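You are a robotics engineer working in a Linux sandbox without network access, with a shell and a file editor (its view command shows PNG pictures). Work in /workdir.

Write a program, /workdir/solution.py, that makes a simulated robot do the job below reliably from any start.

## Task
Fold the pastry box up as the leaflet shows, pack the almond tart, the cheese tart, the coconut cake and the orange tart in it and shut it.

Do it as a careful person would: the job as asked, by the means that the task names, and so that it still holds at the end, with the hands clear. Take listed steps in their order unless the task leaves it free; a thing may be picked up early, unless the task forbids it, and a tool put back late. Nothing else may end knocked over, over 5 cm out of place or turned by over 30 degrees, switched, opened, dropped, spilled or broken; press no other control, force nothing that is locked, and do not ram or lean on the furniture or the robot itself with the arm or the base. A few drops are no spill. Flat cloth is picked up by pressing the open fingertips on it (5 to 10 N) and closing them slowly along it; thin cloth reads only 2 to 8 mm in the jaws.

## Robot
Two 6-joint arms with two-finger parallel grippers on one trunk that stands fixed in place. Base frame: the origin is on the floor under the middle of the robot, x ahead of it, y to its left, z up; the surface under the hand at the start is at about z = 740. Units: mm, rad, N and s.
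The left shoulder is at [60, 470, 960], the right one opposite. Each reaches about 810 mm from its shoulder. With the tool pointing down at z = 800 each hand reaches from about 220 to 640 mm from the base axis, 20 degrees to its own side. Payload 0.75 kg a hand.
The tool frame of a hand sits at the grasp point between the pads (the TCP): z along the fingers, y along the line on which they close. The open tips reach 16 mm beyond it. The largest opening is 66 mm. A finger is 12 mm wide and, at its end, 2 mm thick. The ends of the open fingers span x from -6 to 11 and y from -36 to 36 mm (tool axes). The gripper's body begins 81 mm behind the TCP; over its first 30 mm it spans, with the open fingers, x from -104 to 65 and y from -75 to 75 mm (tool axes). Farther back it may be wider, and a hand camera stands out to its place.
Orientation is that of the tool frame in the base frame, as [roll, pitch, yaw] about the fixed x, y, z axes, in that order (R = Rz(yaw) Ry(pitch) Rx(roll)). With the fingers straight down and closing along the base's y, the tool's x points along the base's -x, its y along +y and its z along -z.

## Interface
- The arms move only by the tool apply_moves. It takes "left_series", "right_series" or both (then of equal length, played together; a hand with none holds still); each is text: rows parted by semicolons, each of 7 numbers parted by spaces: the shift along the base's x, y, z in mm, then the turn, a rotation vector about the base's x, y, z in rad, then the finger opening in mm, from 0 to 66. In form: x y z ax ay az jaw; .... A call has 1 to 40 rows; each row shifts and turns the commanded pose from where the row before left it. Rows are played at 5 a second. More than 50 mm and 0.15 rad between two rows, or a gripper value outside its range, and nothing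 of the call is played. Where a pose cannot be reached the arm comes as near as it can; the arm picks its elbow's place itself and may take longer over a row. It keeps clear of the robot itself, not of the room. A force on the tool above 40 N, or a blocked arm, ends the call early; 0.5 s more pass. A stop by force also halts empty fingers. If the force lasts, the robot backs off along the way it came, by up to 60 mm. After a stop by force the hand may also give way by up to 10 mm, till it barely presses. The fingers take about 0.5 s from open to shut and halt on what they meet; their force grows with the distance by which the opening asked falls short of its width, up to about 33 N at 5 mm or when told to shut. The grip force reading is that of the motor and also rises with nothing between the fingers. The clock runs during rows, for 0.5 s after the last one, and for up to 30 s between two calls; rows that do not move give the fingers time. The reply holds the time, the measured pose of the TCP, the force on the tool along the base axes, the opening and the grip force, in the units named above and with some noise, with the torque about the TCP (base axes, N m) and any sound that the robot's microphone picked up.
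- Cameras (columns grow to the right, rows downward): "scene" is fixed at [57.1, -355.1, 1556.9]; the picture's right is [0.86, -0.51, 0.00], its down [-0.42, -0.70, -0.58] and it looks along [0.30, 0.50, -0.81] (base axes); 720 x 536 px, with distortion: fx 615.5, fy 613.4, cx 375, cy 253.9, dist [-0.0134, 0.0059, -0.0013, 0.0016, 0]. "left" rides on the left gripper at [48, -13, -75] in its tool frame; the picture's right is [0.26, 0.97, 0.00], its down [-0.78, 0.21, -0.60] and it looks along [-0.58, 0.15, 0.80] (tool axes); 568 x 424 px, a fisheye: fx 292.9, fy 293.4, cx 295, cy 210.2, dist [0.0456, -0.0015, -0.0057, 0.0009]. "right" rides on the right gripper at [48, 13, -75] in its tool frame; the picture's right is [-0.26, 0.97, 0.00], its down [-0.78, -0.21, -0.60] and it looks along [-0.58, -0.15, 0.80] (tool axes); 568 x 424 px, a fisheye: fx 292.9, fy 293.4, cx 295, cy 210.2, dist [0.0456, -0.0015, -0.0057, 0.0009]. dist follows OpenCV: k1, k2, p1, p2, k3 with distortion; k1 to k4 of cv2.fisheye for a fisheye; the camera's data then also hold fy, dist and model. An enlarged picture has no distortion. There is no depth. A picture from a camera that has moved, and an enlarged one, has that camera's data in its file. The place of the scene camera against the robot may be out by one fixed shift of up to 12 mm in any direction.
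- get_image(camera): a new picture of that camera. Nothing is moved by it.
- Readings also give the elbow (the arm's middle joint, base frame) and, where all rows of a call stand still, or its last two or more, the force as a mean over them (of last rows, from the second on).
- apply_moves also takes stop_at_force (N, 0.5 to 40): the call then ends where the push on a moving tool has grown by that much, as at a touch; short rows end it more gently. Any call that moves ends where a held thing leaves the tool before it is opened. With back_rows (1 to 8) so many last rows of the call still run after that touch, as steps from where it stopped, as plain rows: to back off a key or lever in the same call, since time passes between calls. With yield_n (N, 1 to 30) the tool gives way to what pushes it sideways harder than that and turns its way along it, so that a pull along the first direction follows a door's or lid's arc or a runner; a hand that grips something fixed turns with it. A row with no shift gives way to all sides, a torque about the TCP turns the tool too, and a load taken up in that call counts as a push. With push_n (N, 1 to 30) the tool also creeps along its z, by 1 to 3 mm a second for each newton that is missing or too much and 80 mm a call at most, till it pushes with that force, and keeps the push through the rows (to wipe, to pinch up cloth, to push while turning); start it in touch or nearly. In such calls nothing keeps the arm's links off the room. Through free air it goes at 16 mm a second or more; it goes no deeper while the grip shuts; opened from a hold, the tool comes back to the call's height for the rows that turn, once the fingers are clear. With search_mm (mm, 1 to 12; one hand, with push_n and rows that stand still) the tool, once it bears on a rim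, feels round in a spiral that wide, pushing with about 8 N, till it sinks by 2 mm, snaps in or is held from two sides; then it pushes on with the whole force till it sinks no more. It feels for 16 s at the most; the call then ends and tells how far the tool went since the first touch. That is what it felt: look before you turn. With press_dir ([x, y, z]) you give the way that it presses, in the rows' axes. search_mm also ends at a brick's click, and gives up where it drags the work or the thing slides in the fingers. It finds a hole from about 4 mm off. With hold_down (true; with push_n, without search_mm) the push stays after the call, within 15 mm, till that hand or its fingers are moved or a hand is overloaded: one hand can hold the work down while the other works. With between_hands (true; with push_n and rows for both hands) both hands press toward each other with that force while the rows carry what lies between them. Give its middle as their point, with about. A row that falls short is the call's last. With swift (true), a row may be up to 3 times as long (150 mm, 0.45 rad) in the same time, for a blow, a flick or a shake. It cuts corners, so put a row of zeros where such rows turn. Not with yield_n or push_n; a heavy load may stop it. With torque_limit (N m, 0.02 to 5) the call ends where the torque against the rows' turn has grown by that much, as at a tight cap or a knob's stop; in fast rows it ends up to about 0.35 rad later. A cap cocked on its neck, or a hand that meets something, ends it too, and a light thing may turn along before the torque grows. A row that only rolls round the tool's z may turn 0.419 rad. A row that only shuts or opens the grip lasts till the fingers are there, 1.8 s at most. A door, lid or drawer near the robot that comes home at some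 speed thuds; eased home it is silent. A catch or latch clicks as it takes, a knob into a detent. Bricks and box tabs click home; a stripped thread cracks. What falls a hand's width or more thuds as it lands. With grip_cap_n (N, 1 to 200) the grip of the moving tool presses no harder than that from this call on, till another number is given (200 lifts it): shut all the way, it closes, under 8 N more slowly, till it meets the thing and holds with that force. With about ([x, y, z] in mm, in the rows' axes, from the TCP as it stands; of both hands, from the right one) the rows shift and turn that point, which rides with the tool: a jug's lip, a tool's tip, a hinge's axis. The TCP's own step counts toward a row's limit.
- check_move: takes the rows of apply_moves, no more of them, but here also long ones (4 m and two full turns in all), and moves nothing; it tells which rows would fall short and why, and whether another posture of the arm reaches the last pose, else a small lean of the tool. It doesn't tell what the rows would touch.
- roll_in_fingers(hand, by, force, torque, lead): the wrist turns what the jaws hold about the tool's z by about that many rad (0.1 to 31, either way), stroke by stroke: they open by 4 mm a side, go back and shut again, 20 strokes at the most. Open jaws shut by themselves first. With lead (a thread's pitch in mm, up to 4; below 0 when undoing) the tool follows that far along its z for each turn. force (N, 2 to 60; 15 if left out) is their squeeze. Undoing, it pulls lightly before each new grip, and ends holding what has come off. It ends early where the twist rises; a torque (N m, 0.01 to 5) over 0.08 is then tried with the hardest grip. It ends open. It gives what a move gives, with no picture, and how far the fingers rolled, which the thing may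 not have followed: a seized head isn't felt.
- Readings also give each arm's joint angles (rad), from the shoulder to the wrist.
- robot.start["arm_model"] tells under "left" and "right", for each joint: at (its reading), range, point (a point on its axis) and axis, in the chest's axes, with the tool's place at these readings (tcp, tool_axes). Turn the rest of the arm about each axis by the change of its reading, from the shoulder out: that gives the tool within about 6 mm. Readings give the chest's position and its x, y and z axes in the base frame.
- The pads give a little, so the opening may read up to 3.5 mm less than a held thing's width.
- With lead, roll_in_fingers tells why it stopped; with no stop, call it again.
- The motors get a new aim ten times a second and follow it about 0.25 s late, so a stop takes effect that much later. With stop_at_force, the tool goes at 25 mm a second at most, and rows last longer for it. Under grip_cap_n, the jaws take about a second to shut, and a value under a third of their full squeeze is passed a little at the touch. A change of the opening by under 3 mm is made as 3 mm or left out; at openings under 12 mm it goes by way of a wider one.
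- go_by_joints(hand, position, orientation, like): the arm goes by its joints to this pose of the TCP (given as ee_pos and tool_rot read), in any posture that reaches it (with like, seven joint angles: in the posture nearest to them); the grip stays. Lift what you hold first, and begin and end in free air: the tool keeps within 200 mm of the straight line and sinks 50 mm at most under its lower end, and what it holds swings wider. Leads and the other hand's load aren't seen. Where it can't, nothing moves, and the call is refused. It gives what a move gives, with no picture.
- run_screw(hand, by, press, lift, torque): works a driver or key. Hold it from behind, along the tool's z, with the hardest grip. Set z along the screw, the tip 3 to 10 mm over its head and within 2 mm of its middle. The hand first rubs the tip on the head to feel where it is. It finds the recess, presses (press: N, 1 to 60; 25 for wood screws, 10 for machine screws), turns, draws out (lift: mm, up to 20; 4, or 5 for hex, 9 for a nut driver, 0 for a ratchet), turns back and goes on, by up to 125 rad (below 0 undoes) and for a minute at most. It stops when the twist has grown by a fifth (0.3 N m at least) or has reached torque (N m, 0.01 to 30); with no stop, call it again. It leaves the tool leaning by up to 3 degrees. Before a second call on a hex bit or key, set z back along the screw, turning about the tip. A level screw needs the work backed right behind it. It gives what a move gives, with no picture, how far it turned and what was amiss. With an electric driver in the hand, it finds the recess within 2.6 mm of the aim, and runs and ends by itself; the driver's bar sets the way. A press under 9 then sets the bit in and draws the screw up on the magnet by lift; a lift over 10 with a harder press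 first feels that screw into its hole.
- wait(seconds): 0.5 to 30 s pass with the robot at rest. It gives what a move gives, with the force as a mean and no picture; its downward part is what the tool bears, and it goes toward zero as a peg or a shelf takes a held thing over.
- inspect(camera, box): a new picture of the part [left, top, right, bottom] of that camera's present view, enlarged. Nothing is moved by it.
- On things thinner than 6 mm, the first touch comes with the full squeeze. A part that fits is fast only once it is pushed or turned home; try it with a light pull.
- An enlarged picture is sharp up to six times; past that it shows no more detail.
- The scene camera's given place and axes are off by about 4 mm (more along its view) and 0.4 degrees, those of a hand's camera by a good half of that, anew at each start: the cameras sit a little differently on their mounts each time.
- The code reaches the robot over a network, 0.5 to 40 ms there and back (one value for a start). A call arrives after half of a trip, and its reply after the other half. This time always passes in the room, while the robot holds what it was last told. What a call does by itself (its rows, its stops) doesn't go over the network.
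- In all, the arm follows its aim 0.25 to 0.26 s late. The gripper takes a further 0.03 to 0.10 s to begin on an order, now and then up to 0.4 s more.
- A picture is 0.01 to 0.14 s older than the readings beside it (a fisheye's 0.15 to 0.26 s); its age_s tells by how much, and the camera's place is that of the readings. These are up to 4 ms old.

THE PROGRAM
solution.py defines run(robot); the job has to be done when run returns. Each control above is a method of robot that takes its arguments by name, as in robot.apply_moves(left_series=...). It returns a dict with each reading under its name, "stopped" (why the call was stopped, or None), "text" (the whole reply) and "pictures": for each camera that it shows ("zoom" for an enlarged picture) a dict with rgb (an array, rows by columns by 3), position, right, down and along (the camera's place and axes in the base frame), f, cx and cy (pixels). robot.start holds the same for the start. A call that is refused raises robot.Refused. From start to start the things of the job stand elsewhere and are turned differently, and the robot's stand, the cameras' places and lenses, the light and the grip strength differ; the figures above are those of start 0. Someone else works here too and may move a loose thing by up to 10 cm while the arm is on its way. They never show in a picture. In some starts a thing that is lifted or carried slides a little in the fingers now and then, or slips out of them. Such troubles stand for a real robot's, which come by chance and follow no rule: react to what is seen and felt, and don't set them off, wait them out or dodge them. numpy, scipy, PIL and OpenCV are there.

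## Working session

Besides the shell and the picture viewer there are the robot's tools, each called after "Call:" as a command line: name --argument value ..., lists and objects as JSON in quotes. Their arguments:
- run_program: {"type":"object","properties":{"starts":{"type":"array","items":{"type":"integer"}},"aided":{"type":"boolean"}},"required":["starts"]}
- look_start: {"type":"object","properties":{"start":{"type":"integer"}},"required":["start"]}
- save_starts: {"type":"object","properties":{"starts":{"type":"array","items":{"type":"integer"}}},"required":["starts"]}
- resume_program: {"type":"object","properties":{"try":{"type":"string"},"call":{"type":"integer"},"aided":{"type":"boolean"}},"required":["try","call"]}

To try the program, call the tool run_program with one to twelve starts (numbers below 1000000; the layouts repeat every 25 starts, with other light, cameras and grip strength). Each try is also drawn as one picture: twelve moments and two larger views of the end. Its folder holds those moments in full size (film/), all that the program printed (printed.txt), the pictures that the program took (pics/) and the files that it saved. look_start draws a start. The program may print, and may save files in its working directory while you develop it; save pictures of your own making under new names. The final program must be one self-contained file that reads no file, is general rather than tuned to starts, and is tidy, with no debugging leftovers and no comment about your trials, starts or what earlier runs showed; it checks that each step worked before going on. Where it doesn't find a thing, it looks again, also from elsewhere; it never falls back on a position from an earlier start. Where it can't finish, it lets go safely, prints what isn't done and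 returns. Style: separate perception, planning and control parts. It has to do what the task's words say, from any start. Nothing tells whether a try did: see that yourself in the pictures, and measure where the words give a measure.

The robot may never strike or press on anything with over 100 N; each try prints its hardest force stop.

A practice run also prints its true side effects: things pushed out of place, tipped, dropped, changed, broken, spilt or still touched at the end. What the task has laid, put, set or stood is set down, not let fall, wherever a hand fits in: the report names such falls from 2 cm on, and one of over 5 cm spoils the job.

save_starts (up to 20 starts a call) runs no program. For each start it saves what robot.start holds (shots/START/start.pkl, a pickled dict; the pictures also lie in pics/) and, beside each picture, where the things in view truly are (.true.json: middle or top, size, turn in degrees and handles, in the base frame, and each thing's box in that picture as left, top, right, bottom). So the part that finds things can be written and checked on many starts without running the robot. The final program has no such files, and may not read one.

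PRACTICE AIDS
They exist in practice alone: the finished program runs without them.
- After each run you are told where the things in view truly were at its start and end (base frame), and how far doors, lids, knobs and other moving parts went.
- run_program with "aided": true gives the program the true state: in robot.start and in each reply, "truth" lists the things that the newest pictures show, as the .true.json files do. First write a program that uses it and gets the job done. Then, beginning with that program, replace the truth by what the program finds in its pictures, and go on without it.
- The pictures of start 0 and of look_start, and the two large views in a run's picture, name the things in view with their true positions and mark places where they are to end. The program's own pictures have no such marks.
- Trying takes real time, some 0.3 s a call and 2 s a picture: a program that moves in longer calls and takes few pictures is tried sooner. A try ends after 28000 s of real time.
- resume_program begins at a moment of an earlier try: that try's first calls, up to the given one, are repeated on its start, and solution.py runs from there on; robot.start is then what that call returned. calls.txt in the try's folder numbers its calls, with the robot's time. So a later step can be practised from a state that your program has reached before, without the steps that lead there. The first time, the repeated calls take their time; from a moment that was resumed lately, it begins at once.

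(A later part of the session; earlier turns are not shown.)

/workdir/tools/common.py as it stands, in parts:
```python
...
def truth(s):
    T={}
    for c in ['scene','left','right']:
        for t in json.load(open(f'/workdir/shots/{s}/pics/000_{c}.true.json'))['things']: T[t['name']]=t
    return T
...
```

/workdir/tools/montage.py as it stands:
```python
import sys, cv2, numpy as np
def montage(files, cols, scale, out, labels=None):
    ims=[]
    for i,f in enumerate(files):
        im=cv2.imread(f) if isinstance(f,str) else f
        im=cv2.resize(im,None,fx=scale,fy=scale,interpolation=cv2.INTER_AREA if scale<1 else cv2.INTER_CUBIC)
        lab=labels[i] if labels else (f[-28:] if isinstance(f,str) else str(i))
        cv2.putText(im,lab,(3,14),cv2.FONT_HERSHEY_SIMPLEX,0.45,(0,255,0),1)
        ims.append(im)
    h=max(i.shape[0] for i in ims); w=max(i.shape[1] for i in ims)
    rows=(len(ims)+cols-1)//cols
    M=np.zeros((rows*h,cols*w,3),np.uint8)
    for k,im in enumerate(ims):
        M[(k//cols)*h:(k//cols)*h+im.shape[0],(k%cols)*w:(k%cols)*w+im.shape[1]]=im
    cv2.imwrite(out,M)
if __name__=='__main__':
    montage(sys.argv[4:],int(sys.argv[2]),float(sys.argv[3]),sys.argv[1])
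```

View /tmp/m1.png

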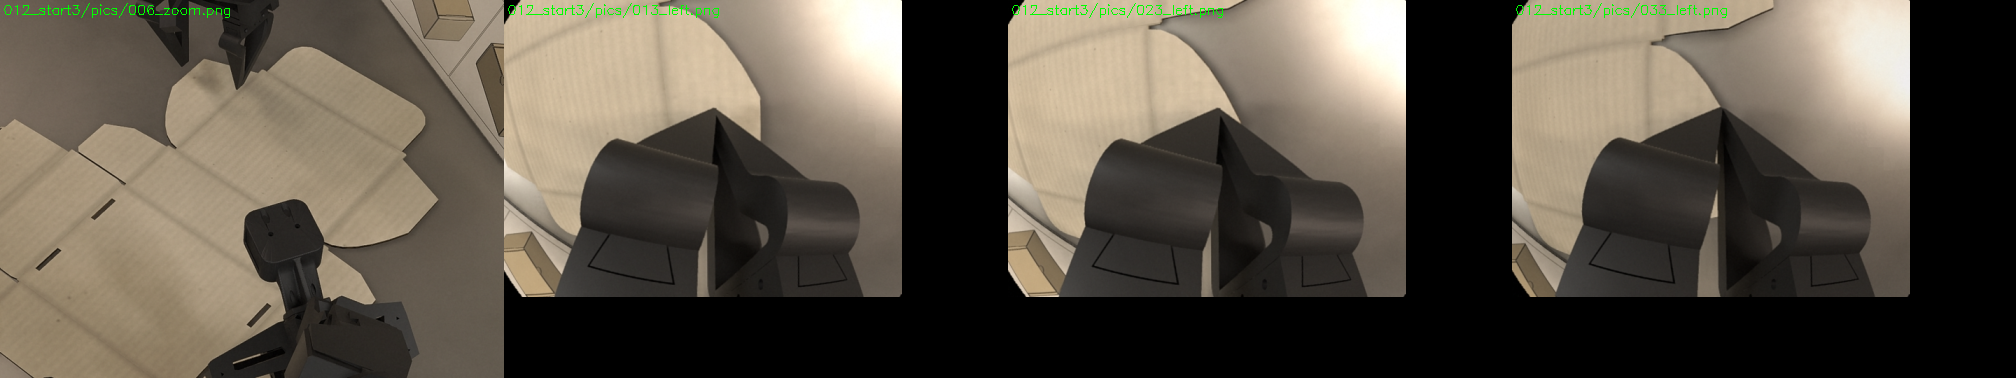

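```bash
cd /workdir; ls . src dev tools runs; cat src/a_geom.py src/d_control.py
```

```text
.:
dev
pics
runs
shots
solution.py
src
start0
tools

dev:
__pycache__
calfit.py
e1.py
flatfit.py
harness.py
lib0.py

runs:
003_start3
004_start3
005_start3
006_start3
006_start5
007_start3
008_start3
009_start3
010_start3
011_start3
012_start3

src:
a_geom.py
d_control.py

tools:
common.py
last.sh
montage.py
import cv2
import numpy as np
from scipy import ndimage
from scipy.optimize import least_squares
from scipy.spatial.transform import Rotation

# ---------------------------------------------------------------------------
# Geometry
# ---------------------------------------------------------------------------

EX, EY, EZ = np.eye(3)
rad, deg = np.radians, np.degrees


class Failed(Exception):
    """A step of the job could not be done."""


class Unreachable(Failed):
    """A planned pose lies outside what the arm can do."""


def vec(*values):
    return np.array(values, float)


def unit(v):
    v = np.asarray(v, float)
    return v / np.linalg.norm(v, axis=-1, keepdims=True)


def turn(rotvec):
    return cv2.Rodrigues(np.array(rotvec, float))[0]


def turn_of(matrix):
    return Rotation.from_matrix(matrix).as_rotvec()


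def wrap(angle):
    return (angle + np.pi) % (2 * np.pi) - np.pi


def pose(position=(0, 0, 0), axes=np.eye(3)):
    out = np.eye(4)
    out[:3, :3], out[:3, 3] = axes, position
    return out


def inverse(frame):
    return pose(-frame[:3, :3].T @ frame[:3, 3], frame[:3, :3].T)


def carry(frame, points):
    return np.asarray(points, float) @ frame[:3, :3].T + frame[:3, 3]


def shifted(frame, shift):
    return pose(frame[:3, 3] + shift, frame[:3, :3])


def hinge(point, axis, degrees):
    """The motion that turns about the line through point along axis."""
    axes = turn(np.asarray(axis, float) * rad(degrees))
    return pose(point - axes @ point, axes)


def blend(a, b, share):
    step = turn_of(b[:3, :3] @ a[:3, :3].T)
    return pose(a[:3, 3] + share * (b[:3, 3] - a[:3, 3]), turn(step * share) @ a[:3, :3])


def pointing(position, along, closing):
    """A hand pose with the fingers along one direction, closing along another."""
    z = unit(along)
    y = unit(closing - z * np.dot(closing, z))
    return pose(position, np.column_stack([np.cross(y, z), y, z]))


def level(degrees):
    return vec(np.cos(rad(degrees)), np.sin(rad(degrees)), 0)


def leaning(heading, tilt):
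    """The direction that leans from straight down toward a heading."""
    return level(heading) * np.sin(rad(tilt)) - EZ * np.cos(rad(tilt))


# ---------------------------------------------------------------------------
# Arm kinematics. A hand's pose is that of the middle between its fingertips.
# ---------------------------------------------------------------------------

HANDS = ("left", "right")
SHOULDER = {"left": vec(60, 470, 960), "right": vec(60, -470, 960)}
MIRROR = {"left": vec(-1, 1, 1, -1, 1, -1), "right": np.ones(6)}
UPPER_ARM, FOREARM, WRIST_TO_TCP = vec(59.55, 0, 300), 300.0, 199.7
TCP_TO_TIP = pose((2.5, 0, 16))
JOINT_LOW = vec(-3.054, -1.815, 0.035, -3.054, -1.832, -3.054)
JOINT_HIGH = vec(3.054, 1.221, 3.106, 3.054, 2.199, 3.054)
JAW_MAX = 66.0


def arm_frames(hand, joints):
    """Elbow, wrist and hand pose at these joint angles."""
    q = joints * MIRROR[hand]
    upper = turn(EZ * q[0]) @ turn(EY * q[1])
    fore = upper @ turn(EY * q[2])
    tool = fore @ turn(EZ * q[3]) @ turn(EY * q[4]) @ turn(EZ * q[5])
    elbow = SHOULDER[hand] + upper @ UPPER_ARM
    wrist = elbow + fore[:, 2] * FOREARM
    return elbow, wrist, pose(wrist + tool[:, 2] * WRIST_TO_TCP, tool) @ TCP_TO_TIP


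def forward(hand, joints):
    return arm_frames(hand, joints)[2]


def backward(hand, tip, like=None):
    """Joint angles for a hand pose: nearest to `like`, else with the wrist bent down."""
    tcp = tip @ inverse(TCP_TO_TIP)
    wrist = tcp[:3, 3] - tcp[:3, 2] * WRIST_TO_TCP - SHOULDER[hand]
    span, upper = np.linalg.norm(wrist), np.linalg.norm(UPPER_ARM)
    if span > upper + FOREARM - 2:
        raise Unreachable(f"the {hand} arm is too short for {np.round(tip[:3, 3])}")
    crank = np.arctan2(UPPER_ARM[0], UPPER_ARM[2])
    waist = np.arctan2(wrist[1], wrist[0])
    shoulder = (np.arctan2(np.hypot(*wrist[:2]), wrist[2]) - crank
                - np.arccos((upper ** 2 + span ** 2 - FOREARM ** 2) / (2 * upper * span)))
    elbow = crank + np.arccos((span ** 2 - upper ** 2 - FOREARM ** 2) / (2 * upper * FOREARM))
    rest = (turn(EZ * waist) @ turn(EY * (shoulder + elbow))).T @ tcp[:3, :3]
    roll, bend = np.arctan2(rest[1, 2], rest[0, 2]), np.arccos(np.clip(rest[2, 2], -1, 1))
    spin = np.arctan2(rest[2, 1], -rest[2, 0])
    options = [vec(waist, shoulder, elbow, roll, bend, spin) * MIRROR[hand],
               vec(waist, shoulder, elbow, wrap(roll + np.pi), -bend, wrap(spin + np.pi)) * MIRROR[hand]]
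    if like is None:
        return options[0]
    options = [like + wrap(q - like) for q in options]
    return min(options, key=lambda q: np.abs(q - like).sum())


def joint_lag(hand, joints, direction):
    """How far the soft joints rest from their command after moving in these directions."""
    elbow, wrist, tip = arm_frames(hand, joints)
    middle = (0.75 * elbow + 0.9 * wrist + 0.35 * tip[:3, 3]) / 2 - SHOULDER[hand]
    load = 2 * 9.81e-3 * np.hypot(*middle[:2])
    return rad(vec(0, 0.165 * load, 0.33, 0.04, 0.06, -0.06)
               - direction * vec(0.1, 0.115 * load, 0.45, 0.25, 0.23, 0.2))
# ---------------------------------------------------------------------------
# Control: the two arms
# ---------------------------------------------------------------------------

class Arm:
    """One arm: its calibration, its last command and its last readings."""

    def __init__(self, hand):
        self.hand = hand
        self.offsets = np.zeros(6)      # true joint angles less the motors' readings
        self.mount = np.zeros(6)        # error of the camera's place on the hand
        self.direction = np.zeros(6)    # the way each joint moved last
        self.trim = np.zeros(3)         # shift of the command that cancels the remaining lag
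        self.goal = self.command = self.read = self.force = None
        self.jaw = self.opening = JAW_MAX

    def take(self, reply):
        name = self.hand + "_"
        tcp = pose(reply[name + "ee_pos"], Rotation.from_euler("xyz", reply[name + "tool_rot"]).as_matrix())
        self.read = np.delete(reply[name + "joint angles"], 2)
        self.read_tip = tcp @ TCP_TO_TIP
        self.force, self.opening = np.array(reply[name + "contact_force"]), reply[name + "opening"]

    @property
    def tip(self):
        """Where the hand truly is."""
        rounding = self.read_tip[:3, 3] - forward(self.hand, self.read)[:3, 3]
        return shifted(forward(self.hand, self.read + self.offsets), rounding)

    @property
    def aim(self):
        """Where the hand was last sent."""
        return shifted(forward(self.hand, self.goal + self.offsets), -self.trim)

    def joints_for(self, tip, like=None):
        q = backward(self.hand, shifted(tip, self.trim), None if like is None else like + self.offsets)
        q = q - self.offsets
        if np.any(q < JOINT_LOW + 0.02) or np.any(q > JOINT_HIGH - 0.02):
            raise Unreachable(f"a joint of the {self.hand} arm ends before {np.round(tip[:3, 3])} {np.round(deg(q))}")
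        return q

    def sample(self, steps, speed):
        """Joint angles and openings, five a second, for a list of steps.

        A step is a pose (reached in a straight line), joint angles (reached by the joints),
        an opening, or a pair of one of the first two and an opening.
        """
        q, jaw, out = self.goal, self.jaw, []
        here = self.aim
        reach, swing = speed / 5, min(0.12, speed / 600)
        for step in steps:
            if np.isscalar(step):
                out += [(q, float(step))] * (1 + int(abs(step - jaw) / 25))
                jaw = float(step)
                continue
            target, new_jaw = step if isinstance(step, tuple) else (step, jaw)
            if target.ndim == 1:
                levers = vec(750, 750, 520, 220, 220, 40) / reach
                count = 1 + int(max(np.linalg.norm((target - q) * levers), np.abs(target - q).sum() / swing / 1.1))
                path = [q + (target - q) * (k + 1) / count for k in range(count)]
                here = shifted(forward(self.hand, target + self.offsets), -self.trim)
            else:
                count = 1 + int(max(np.linalg.norm(target[:3, 3] - here[:3, 3]) / reach,
                                    np.linalg.norm(turn_of(target[:3, :3] @ here[:3, :3].T)) / swing))
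                path = [q]
                for k in range(count):
                    last, new = path[-1], self.joints_for(blend(here, target, (k + 1) / count), path[-1])
                    parts = 1 + int(np.abs(new - last).max() / 0.2)
                    path += [last + (new - last) * (i + 1) / parts for i in range(parts)]
                path, here = path[1:], target
            out += [(p, jaw + (new_jaw - jaw) * (k + 1) / len(path)) for k, p in enumerate(path)]
            q, jaw = path[-1], new_jaw
        return out

    def rows(self, samples):
        """The rows that lead through these samples, with the joints' lag made up for."""
        out = []
        for q, jaw in samples:
            self.direction = np.clip(self.direction + (q - self.goal) / rad(0.08), -1, 1)
            command = forward(self.hand, q - joint_lag(self.hand, q, self.direction)) @ inverse(TCP_TO_TIP)
            shift = command[:3, 3] - self.command[:3, 3]
            spin = turn_of(command[:3, :3] @ self.command[:3, :3].T)
            share = 1 / max(1, np.linalg.norm(shift) / 49.5, np.linalg.norm(spin) / 0.148)
            out.append(" ".join(f"{v:.5f}" for v in (*shift * share, *spin * share, np.clip(jaw, 0, JAW_MAX))))
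            self.goal, self.command, self.jaw = q, blend(self.command, command, share), jaw
        return ";".join(out)


class Rig:
    """The robot's calls in terms of true hand poses."""

    def __init__(self, robot):
        self.robot = robot
        self.arms = {hand: Arm(hand) for hand in HANDS}
        self.heard = []
        self.take(robot.start)

    def take(self, reply):
        for arm in self.arms.values():
            arm.take(reply)
        self.time = reply["time"]
        return reply

    def reset(self, hand, joints):
        """Go by the joints to a pose given outright, so that the command is known exactly."""
        arm = self.arms[hand]
        tcp = forward(hand, joints) @ inverse(TCP_TO_TIP)
        self.take(self.robot.go_by_joints(
            hand=hand, position=tcp[:3, 3].tolist(), like=np.insert(joints, 2, 0).tolist(),
            orientation=Rotation.from_matrix(tcp[:3, :3]).as_euler("xyz").tolist()))
        arm.goal, arm.command, arm.trim = joints, tcp, np.zeros(3)

    def move(self, speed=150, grip=None, **steps):
        """Play steps (see Arm.sample) for one hand or both; speed is in mm a second."""
        samples = {hand: self.arms[hand].sample(way, speed) for hand, way in steps.items()}
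        count = max(map(len, samples.values()))
        options = {} if grip is None else {"grip_cap_n": grip}
        for way in samples.values():
            way += way[-1:] * (count - len(way))
        for first in range(0, count, 40):
            series = {hand + "_series": self.arms[hand].rows(way[first:first + 40])
                      for hand, way in samples.items()}
            reply = self.take(self.robot.apply_moves(**series, **options))
            if reply["stopped"] or "out of reach" in reply["text"]:
                raise Failed(f"a move ended early: {reply['stopped']}")

    def settle(self, hand, within=0.8, tries=4, axes=(1, 1, 1)):
        """Trim the command until the free hand is where it was sent."""
        arm = self.arms[hand]
        target = arm.aim
        for _ in range(tries):
            miss = (target[:3, 3] - arm.tip[:3, 3]) * axes
            if np.linalg.norm(miss) < within:
                break
            arm.trim = np.clip(arm.trim + 0.7 * miss, -6, 6)
            self.move(**{hand: [target]})
```

```bash
cd /workdir; cat dev/harness.py dev/flatfit.py dev/calfit.py; cat solution.py; cat tools/common.py tools/last.sh
```

```text
"""dev harness: loads src/*.py into one namespace, wraps robot for logging, truth and checkpoints"""
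import glob,pickle,os,sys,time,copy
for _f in sorted(glob.glob((os.environ.get('SRC') or '/workdir/src')+'/*.py')): exec(compile(open(_f).read(),_f,'exec'),globals())
np.set_printoptions(precision=1,suppress=True,linewidth=200)
SHORT={'front wall':'F','back wall':'B','lid':'lid','tuck flap':'tuck','left front ear':'LF','right front ear':'RF','left back ear':'LB','right back ear':'RB','left outer wall':'Lo','left wall top':'Lt','left inner wall':'Li','right outer wall':'Ro','right wall top':'Rt','right inner wall':'Ri','left lid wing':'Lw','right lid wing':'Rw'}
class Spy:
    def __init__(s,robot,n=0):
        s.r=robot; s.start=robot.start; s.Refused=robot.Refused; s.n=n; s.T={}; s.fresh=set(); s.note(robot.start)
    def note(s,r):
        if 'truth' in r:
            s.fresh=set()
            for t in r['truth']: k=t['name'].replace('pastry box ',''); k=SHORT.get(k,k); s.T[k]=t; s.fresh.add(k)
    def __getattr__(s,name):
        if name.startswith('__'): raise AttributeError(name)
        def f(**kw):
            r=getattr(s.r,name)(**kw); s.n+=1; s.note(r); s.last=r
            if name in('apply_moves','go_by_joints','wait'):
                extra=[l for l in r['text'].split('\n') if not l.startswith(('time','left_','right_','chest','left joints','right joints'))]
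                if r['stopped'] or extra: print('  call',s.n,'NOTE',r['stopped'],extra)
            return r
        return f
    def box(s):
        b=s.T['pastry box']; return pose([*b['centre'][:2],740],turn(EZ*rad(b['yaw']+90)))
    def state(s,keys=None):
        b=s.T.get('pastry box')
        if not b: return ''
        return 'box %s %g t%g '%([int(x) for x in b['centre']],b['yaw']+90,b['tilt'])+' '.join('%s=%g%s'%(k,s.T[k]['now'],'' if k in s.fresh else '?') for k in (keys or SHORT.values()) if k in s.T and (keys or s.T[k]['now']))
def show(rig,hand=None,tag='',keys=None,B=None):
    s='%d %s '%(rig.robot.n,tag)
    if hand:
        a=rig.arms[hand]; B=np.eye(4) if B is None else B; R=B[:3,:3].T
        s+='%s %s err %s F %s jaw %.1f | '%(hand[0],carry(inverse(B),a.tip[:3,3]),R@(a.tip[:3,3]-a.aim[:3,3]),(R@a.force).round(),a.opening)
    print(s+rig.robot.state(keys))
def snap(rig,X,half=150):
    p=rig.scene; c=np.array([p['right'],p['down'],p['along']])@(np.array(X)-p['position']); u,v=p['f']*c[0]/c[2]+p['cx'],p['f']*c[1]/c[2]+p['cy']; h=half*p['f']/c[2]
    rig.robot.inspect(camera='scene',box=[int(x) for x in (max(0,u-h*4/3),max(0,v-h),min(719,u+h*4/3),min(535,v+h))])
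def checkpoint(obj,rig,name):
    r=rig.robot; rig.robot=None; pickle.dump((obj,r.n,r.T),open('ck_%s.pkl'%name,'wb')); rig.robot=r; print('== checkpoint',name,'call',r.n,'t',rig.time)
def restore(robot,run,name):
    obj,n,T=pickle.load(open(glob.glob('/workdir/runs/%s*/ck_%s.pkl'%(run,name))[0],'rb')); s=Spy(robot,n); s.T={**T,**s.T}
    getattr(obj,'rig',obj).robot=s; return obj
def guarded(f):
    def run(robot):
        import traceback
        try: f(robot)
        except Exception: traceback.print_exc(file=sys.stdout)
        print(' '*3000)
    return run
import sys; sys.path[:0]=['/workdir/tools','/workdir/dev']
from lib0 import *
import common as C, cv2
from scipy.optimize import least_squares
from scipy import ndimage as ndi
half=[(310.5,0),(310.5,58),(308,67.5),(301,75),(291,77.6),(256.6,77.6),(256.6,82.5),(250,82.5),(232.5,134),(186,134),(157,115),(143,104),(134.5,92.5),(130.5,82),(127.6,82),(127.6,90.3),(125.7,90.3),(123.4,127.4),(110,152.3),(73.7,152.3),(70,149),(68.2,149),(68.2,154.4),(64,154.4),(61.2,219.8),(0,219.8)]
half+=[(-61.2,219.8),(-64,154.4),(-68.2,154.4),(-68.2,149),(-70,149),(-73.7,152.3),(-110,152.3),(-123.4,127.4),(-125.7,90.3),(-127.2,90.3),(-127.2,10.5),(-120,7.5),(-116.7,0)]
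OUT=np.array(half+[(x,-y) for x,y in half[-2:0:-1]])
def samples(poly,step=3,sign=1):
    P=[];N=[];I=[]
    for i,(a,b) in enumerate(zip(poly,np.roll(poly,-1,0))):
        L=np.linalg.norm(b-a)
        if L<7: continue
        n=int((L-3)//step)+1; d=(b-a)/L
        for t in np.linspace(2,L-2,n): P.append(a+d*t); N.append(sign*np.array([d[1],-d[0]])); I.append(i)
    return np.array(P),np.array(N),np.array(I)
P2,N2,I2=samples(OUT)
k=~((abs(P2[:,1])>219)&(abs(abs(P2[:,0])-35)<16)); P2,N2,I2=P2[k],N2[k],I2[k]
def withpose(p,x,about):
    q=dict(p); R=rv(x[3:6]); q['position']=about+R@(np.array(p['position'])-about)+x[:3]
    for k in('right','down','along'): q[k]=R@np.array(p[k])
    return q
def fitcam(p,c,ang,about,draw=None,ztop=742.8,x0=None,ranges=(40,30,20,12,8,5,4,3)):
    R=Rz(ang); P=np.c_[P2,np.zeros(len(P2))]@R.T+[c[0],c[1],ztop]; N=np.c_[N2,np.zeros(len(P2))]@R.T
    im=cv2.GaussianBlur(p['rgb'].astype(np.float32),(0,0),0.7); L=im.mean(2); ch=(im[...,0]-im[...,2])/(L+40)
    dark=cv2.dilate(cv2.erode((L<55).astype(np.uint8),np.ones((5,5))),np.ones((11,11)))
    x=np.zeros(6) if x0 is None else x0; H,W=L.shape
    for rg in ranges:
        q=withpose(p,x,about); uv=C.project(q,P); T=np.cross([0,0,1],N); t=C.project(q,P+T)-uv; t/=np.linalg.norm(t,axis=1)[:,None]
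        n=np.c_[t[:,1],-t[:,0]]; n*=np.sign(((C.project(q,P+N)-uv)*n).sum(1))[:,None]
        st=1 if rg>8 else .25; s=np.arange(-rg-4,rg+4.01,st); S=(uv[:,None]+n[:,None]*s[None,:,None]).astype(np.float32)
        g=lambda I,sg: ndi.gaussian_filter1d(cv2.remap(I,S[...,0],S[...,1],cv2.INTER_LINEAR,borderMode=cv2.BORDER_REPLICATE),sg/st,axis=1,order=1)/st
        sc=np.maximum(-g(ch,2),0)*400 if rg>8 else np.abs(g(L,.5))+np.maximum(-g(ch,.5),0)*150
        if rg>8: sc*=1-cv2.remap(dark,S[...,0],S[...,1],cv2.INTER_NEAREST)
        sc[:,abs(s)>rg]=0; j=sc.argmax(1); m=uv+n*s[j][:,None]
        ok=(sc.max(1)>3)&(m[:,0]>4)&(m[:,0]<W-5)&(m[:,1]>4)&(m[:,1]<H-5)
        ok[ok]&=dark[m[ok,1].astype(int),m[ok,0].astype(int)]==0
        f=lambda x: np.r_[((C.project(withpose(p,x,about),P[ok])-m[ok])*n[ok]).sum(1),x[:3]/40*rg/3,x[3:]/.3*rg/3]
        r=least_squares(f,x,loss='cauchy',f_scale=rg/6,x_scale=[1,1,1,.005,.005,.005]); x=r.x
    res=f(x)[:-6]
    if draw is not None:
        v=p['rgb'][:,:,::-1].copy()
        for a in C.project(withpose(p,x,about),P): cv2.circle(v,(int(round(a[0])),int(round(a[1]))),1,(0,0,255),-1)
        draw.append(v)
    sd=np.sqrt(np.diag(np.linalg.inv(r.jac.T@r.jac)))
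    return x,np.median(abs(res)),(abs(res)<1).sum(),sd
if __name__=='__main__':
    import glob; from montage import montage
    run='/workdir/runs/004_start3'; log=[l for l in pickle.load(open(run+'/log.pkl','rb')) if l[1]!='go']
    fs=sorted(glob.glob(run+'/pics/*.png'))[3:]; dr=[]; out=[]
    for f,l in list(zip(fs,log))[:28]:
        h=l[1]; p=C.loadpic(f); tcp=np.array(l[3][h+'_ee_pos']); x,md,n,sd=fitcam(p,(355.7,138),D(14.6),tcp,dr)
        q=np.delete(l[3][h+'_joint angles'],2); _,Rt,pts,ax=fk(h,q,True)
        J=np.array([np.r_[np.cross(a,tcp-o),a] for o,a in zip(pts,ax)]).T
        print(h,x[:3],np.degrees(x[3:]),'tool',Rt.T@x[:3],np.degrees(Rt.T@x[3:]),'%.2f'%md,n,'q',np.degrees(q).round(),'dq',np.degrees(np.linalg.solve(J,x)))
        out.append((h,q,x,n,l[2][h],l[3],sd))
    pickle.dump(out,open('/tmp/cal.pkl','wb'))
    montage(dr,6,0.5,'/tmp/m1.png')
import sys; sys.path[:0]=['/workdir/tools','/workdir/dev']
from lib0 import *
from scipy.optimize import least_squares
out=[o for o in pickle.load(open('/tmp/cal.pkl','rb')) if o[3]>120]
def grav(h,q):
    p,R,pts,ax=fk(h,q,True); ms=[(0.8,(pts[1]+pts[2])/2,1),(0.7,(pts[2]+pts[3])/2,2),(0.9,pts[3]+R[:,2]*85-R[:,0]*10,5)]
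    return np.array([sum(np.cross(c-pts[i],[0,0,-9.81*m])@ax[i]/1000 for m,c,k in ms if k>=i) for i in range(6)])
def pred(h,q,t,mode):
    g=grav(h,q); dq=t[:6]+(t[12:18]*g if mode>0 else 0)+(t[18:24]*np.tanh(g/.05) if mode>1 else 0)
    p0,R0=fk(h,q); p,R=fk(h,q+D(dq)); p=p+R@t[6:9]; R=R@rv(D(t[9:12]))
    return np.r_[p-p0,np.degrees(rlog(R@R0.T))]
for mode in (0,2):
  def res(T):
    r=[]
    for h,q,x,n,cmd,rd,sd in out:
        t=T[:24] if h=='left' else T[24:48]; p0=fk(h,q)[0]
        b=np.r_[T[48:51]+np.cross([0,0,D(T[51])],p0-[356,138,0]),0,0,T[51]]
        r.append((pred(h,q,t,mode)-b-np.r_[x[:3],np.degrees(x[3:])])*[1,1,1,3,3,3])
    pr=np.tile(np.r_[[3]*6,[2]*3,[.25]*3,[.5]*6,[.5]*6],2)
    return np.r_[np.ravel(r),T[:48]/pr*.6,T[48:]/[.5,.5,1,.3]*.6]
  r=least_squares(res,np.zeros(52)); np.set_printoptions(precision=2)
  print(mode,r.x[:24],r.x[24:48],r.x[48:],sep='\n'); e=r.fun[:6*len(out)].reshape(-1,6)/[1,1,1,3,3,3]; print(e.std(0))
np.set_printoptions(precision=1)
for o,a in zip(out,e): print(o[0],a,grav(o[0],o[1]))
import sys; sys.path.insert(0,'/workdir/dev')
from harness import *
@guarded
def run(robot):
    rig=Rig(Spy(robot)); rig.scene={k:v for k,v in robot.start['pictures']['scene'].items() if k!='rgb'}
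    L,R=rig.arms['left'],rig.arms['right']
    L.offsets=rad([-0.53,0.11,0.01,1.07,0.64,-5.33]); R.offsets=rad([1.48,1.15,-1.44,-4.2,0.43,3.17])
    B=pose([355.6,137.5,740],turn(EZ*rad(14.8)))
    hold=lambda z: B@pointing([0,-140,z],leaning(60,25),-level(-30))
    rig.reset('right',R.joints_for(hold(150)))
    def spat(x,y,z,tilt=12,jaw=66,yaw=0,lean=0,corner=0):
        T=pointing([0,0,0],leaning(-90,tilt),EY)
        return B@pose([x,y,z],turn(EZ*rad(yaw))@turn(EY*rad(lean)))@T@pose([corner,-jaw/2,0])
    rig.reset('left',L.joints_for(spat(210,140,120)))
    rig.move(right=[(hold(15),0)],left=[(spat(210,142,15),66)])
    rig.move(right=[hold(-7)],speed=30); show(rig,'right',B=B)
    snap(rig,carry(B,[150,0,0]),170)
    checkpoint(rig,rig,'a')
    K=['B','lid','Lw']
    def rep(tag): print(rig.robot.n,tag,carry(inverse(B)@L.tip,[0,L.opening/2,0]),L.opening,rig.robot.state(K))
    for cap,y0,y1,ln in ((4,0,-25,12),(8,0,-25,12),(4,10,-25,20)):
        print(cap,y0,y1,ln)
        rig.move(left=[(spat(210,142,15,yaw=y0),66),spat(210,139,-3,yaw=y0)],speed=40); rep('down')
        rig.move(left=[0,0],grip=cap); rep('push'); j=L.opening; y=139-(66-j)/2; z=(66-j)/2*.2
        rig.move(left=[spat(210,y,z+8,jaw=j,yaw=y0)],speed=100); rep('lift')
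        rig.move(left=[spat(210,y,z+8,jaw=j,yaw=y0,lean=ln)],speed=100); rep('lean')
        rig.move(left=[spat(210,y,z+8,jaw=j,yaw=y1,lean=ln)],speed=100); rep('yaw')
        rig.robot.get_image(camera='left')
        rig.move(left=[0,0]); rep('wait')
        if 2<L.opening<30: break
        rig.move(left=[66,spat(210,150,30)])
    checkpoint(rig,rig,'b')
import json,pickle,glob,numpy as np,cv2
def truth(s):
    T={}
    for c in ['scene','left','right']:
        for t in json.load(open(f'/workdir/shots/{s}/pics/000_{c}.true.json'))['things']: T[t['name']]=t
    return T
def start(s): return pickle.load(open(f'/workdir/shots/{s}/start.pkl','rb'))
def loadpic(f):
    p=json.load(open(f.replace('.png','.json'))); p['rgb']=cv2.imread(f)[:,:,::-1].copy(); return p
def project(p,X):
    X=np.asarray(X,float); R=np.array([p['right'],p['down'],p['along']],float)
    c=(X-np.array(p['position'],float))@R.T
    x,y,z=c[...,0],c[...,1],c[...,2]
    m=p.get('model')
    if m=='fisheye':
        r=np.hypot(x,y)+1e-9; th=np.arctan2(r,z); k=p['dist']; t2=th*th
        d=th*(1+t2*(k[0]+t2*(k[1]+t2*(k[2]+t2*k[3])))); a,b=x/r*d,y/r*d
    else:
        a,b=x/z,y/z
        if m=='radial':
            k1,k2,p1,p2,k3=p['dist']; r2=a*a+b*b; g=1+r2*(k1+r2*(k2+r2*k3))
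            a,b=a*g+2*p1*a*b+p2*(r2+2*a*a),b*g+p1*(r2+2*b*b)+2*p2*a*b
    return np.stack([p['f']*a+p['cx'],p.get('fy',p['f'])*b+p['cy']],-1)
def ortho(p,c,ang,xr,yr,res,z):
    xs=np.arange(xr[1],xr[0],-res); ys=np.arange(yr[1],yr[0],-res)
    X,Y=np.meshgrid(xs,ys,indexing='ij'); ca,sa=np.cos(ang),np.sin(ang)
    P=np.stack([c[0]+ca*X-sa*Y,c[1]+sa*X+ca*Y,np.full(X.shape,float(z))],-1)
    uv=project(p,P).astype(np.float32)
    return cv2.remap(p['rgb'],uv[...,0],uv[...,1],cv2.INTER_CUBIC)
#!/bin/bash
# usage: last.sh [glob] [cols] [scale]  -> prints log of the newest run, montage to /tmp/m1.png
R=${RUN:-$(ls -d /workdir/runs/* | tail -1)}; echo $R; cut -c1-230 $R/printed.txt | grep -v '^ *$'
F=$(ls $R/pics/*${1:-zoom}*.png 2>/dev/null | grep -v /000_); [ -n "$F" ] && python3 /workdir/tools/montage.py /tmp/m1.png ${2:-3} ${3:-0.6} $F; true
```

View /workdir/start0/pics/000_scene.png

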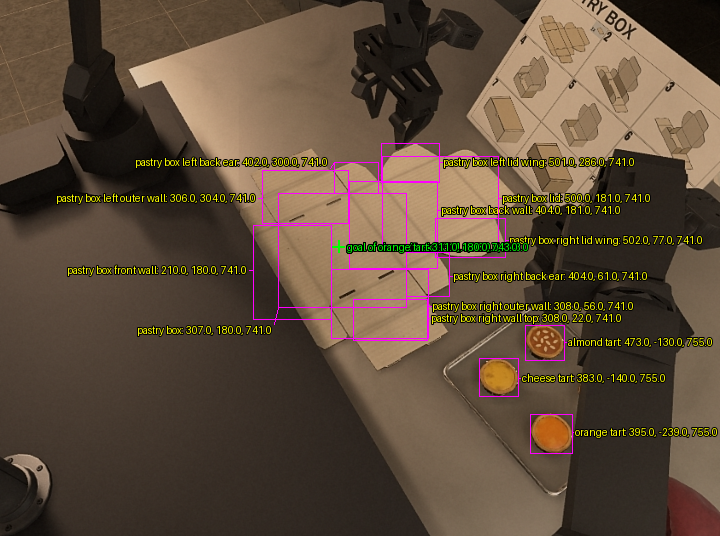

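```bash
cd /workdir; ls pics runs/003_start3 runs/003_start3/pics | head -60; python3 -c "
import sys; sys.path.insert(0,'tools')
import common as C, json
T=C.truth(3)
for k,v in T.items(): print(json.dumps(v))
"
```

```text
pics:

runs/003_start3:
calls.txt
film
film.png
pics
printed.txt
solution.py

runs/003_start3/pics:
000_left.json
000_left.png
000_right.json
000_right.png
000_scene.json
000_scene.png
001_zoom.json
001_zoom.png
002_zoom.json
002_zoom.png
003_zoom.json
003_zoom.png
004_zoom.json
004_zoom.png
005_zoom.json
005_zoom.png
006_zoom.json
006_zoom.png
007_zoom.json
007_zoom.png
008_zoom.json
008_zoom.png
009_zoom.json
009_zoom.png
011_zoom.json
011_zoom.png
{"name": "pastry box", "centre": [356.0, 138.0, 741.0], "size": [186.0, 133.0, 3.0], "yaw": -75.0, "tilt": 0, "foot_top_z": [740.0, 743.0], "box": [531, -56, 631, 97]}
{"name": "almond tart", "centre": [341.0, -297.0, 755.0], "size": [52.0, 52.0, 22.0], "yaw": 82.0, "tilt": 0, "foot_top_z": [744.0, 765.0], "box": [294, -2, 347, 49]}
{"name": "pastry box inside", "top": [360.0, 139.0, 743.0], "size": [142.0, 106.0], "yaw": -75.0}
{"name": "cheese tart", "centre": [430.0, -310.0, 755.0], "size": [52.0, 52.0, 22.0], "yaw": 122.0, "tilt": 0, "foot_top_z": [744.0, 765.0], "box": [304, 79, 351, 124]}
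{"name": "coconut cake", "centre": [355.0, -198.0, 755.0], "size": [52.0, 52.0, 22.0], "yaw": 162.0, "tilt": 0, "foot_top_z": [744.0, 765.0], "box": [384, -9, 442, 48]}
{"name": "orange tart", "centre": [444.0, -211.0, 755.0], "size": [52.0, 52.0, 22.0], "yaw": -158.0, "tilt": 0, "foot_top_z": [744.0, 765.0], "box": [388, 73, 436, 121]}
{"name": "small baking tray", "centre": [392.0, -254.0, 745.0], "size": [200.0, 220.0, 10.0], "yaw": -8.0, "tilt": 0, "foot_top_z": [740.0, 750.0], "box": [251, -45, 490, 152]}
{"name": "red staff t-shirt", "centre": [438.0, -487.0, 784.0], "corners": [[509.0, -396.0, 743.0], [290.0, -423.0, 747.0], [336.0, -571.0, 742.0], [513.0, -551.0, 801.0]], "top_z": 884.0, "own_corners": [[429.0, -393.0, 744.0], [457.0, -497.0, 742.0], [308.0, -406.0, 752.0], [497.0, -417.0, 741.0]], "lies_open": 0.12, "neck": [405.0, -598.0, 745.0], "box": [106, 9, 281, 231]}
{"name": "pastry box right front ear", "centre": [293.0, -3.0, 741.0], "handles": [[303.0, -25.0, 741.0]], "moves": "turns", "axis": [-0.97, -0.25, 0.0], "pivot": [284.0, 26.0, 741.0], "now": -0.0, "shut_open": [90.0, 0.0], "box": [493, -91, 590, 16]}
{"name": "pastry box front wall", "centre": [262.0, 113.0, 741.0], "moves": "turns", "axis": [-0.25, 0.97, 0.0], "pivot": [291.0, 121.0, 741.0], "now": 0.0, "shut_open": [90.0, 0.0], "box": [530, -84, 601, 2]}
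{"name": "pastry box right outer wall", "centre": [387.0, 18.0, 741.0], "moves": "turns", "axis": [-0.97, -0.25, 0.0], "pivot": [379.0, 47.0, 741.0], "now": 0.0, "shut_open": [90.0, 0.0], "box": [507, -44, 603, 105]}
{"name": "pastry box right wall top", "centre": [396.0, -15.0, 741.0], "moves": "turns", "axis": [-0.97, -0.25, 0.0], "pivot": [395.0, -12.0, 741.0], "now": 0.0, "shut_open": [90.0, 0.0], "box": [519, -11, 559, 90]}
{"name": "pastry box right inner wall", "centre": [404.0, -47.0, 741.0], "handles": [[410.0, -69.0, 741.0]], "moves": "turns", "axis": [-0.97, -0.25, 0.0], "pivot": [396.0, -18.0, 741.0], "now": 0.0, "shut_open": [90.0, 0.0], "box": [478, -22, 558, 109]}
{"name": "pastry box right back ear", "centre": [479.0, 46.0, 741.0], "handles": [[481.0, 21.0, 741.0]], "moves": "turns", "axis": [-0.97, -0.25, 0.0], "pivot": [473.0, 75.0, 741.0], "now": 0.0, "shut_open": [90.0, 0.0], "box": [542, 62, 590, 123]}
{"name": "pastry box left front ear", "centre": [233.0, 229.0, 741.0], "handles": [[230.0, 254.0, 741.0]], "moves": "turns", "axis": [0.97, 0.25, 0.0], "pivot": [238.0, 200.0, 741.0], "now": -0.0, "shut_open": [90.0, 0.0]}
{"name": "pastry box back wall", "centre": [450.0, 162.0, 741.0], "moves": "turns", "axis": [0.25, -0.97, 0.0], "pivot": [420.0, 154.0, 741.0], "now": -0.0, "shut_open": [90.0, 0.0], "box": [561, 28, 637, 130]}
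```

```bash
cd /workdir; python3 tools/montage.py /tmp/m1.png 5 0.5 $(for i in $(seq 0 24); do echo shots/$i/pics/000_scene.png; done)
```

```text
(no output)
```

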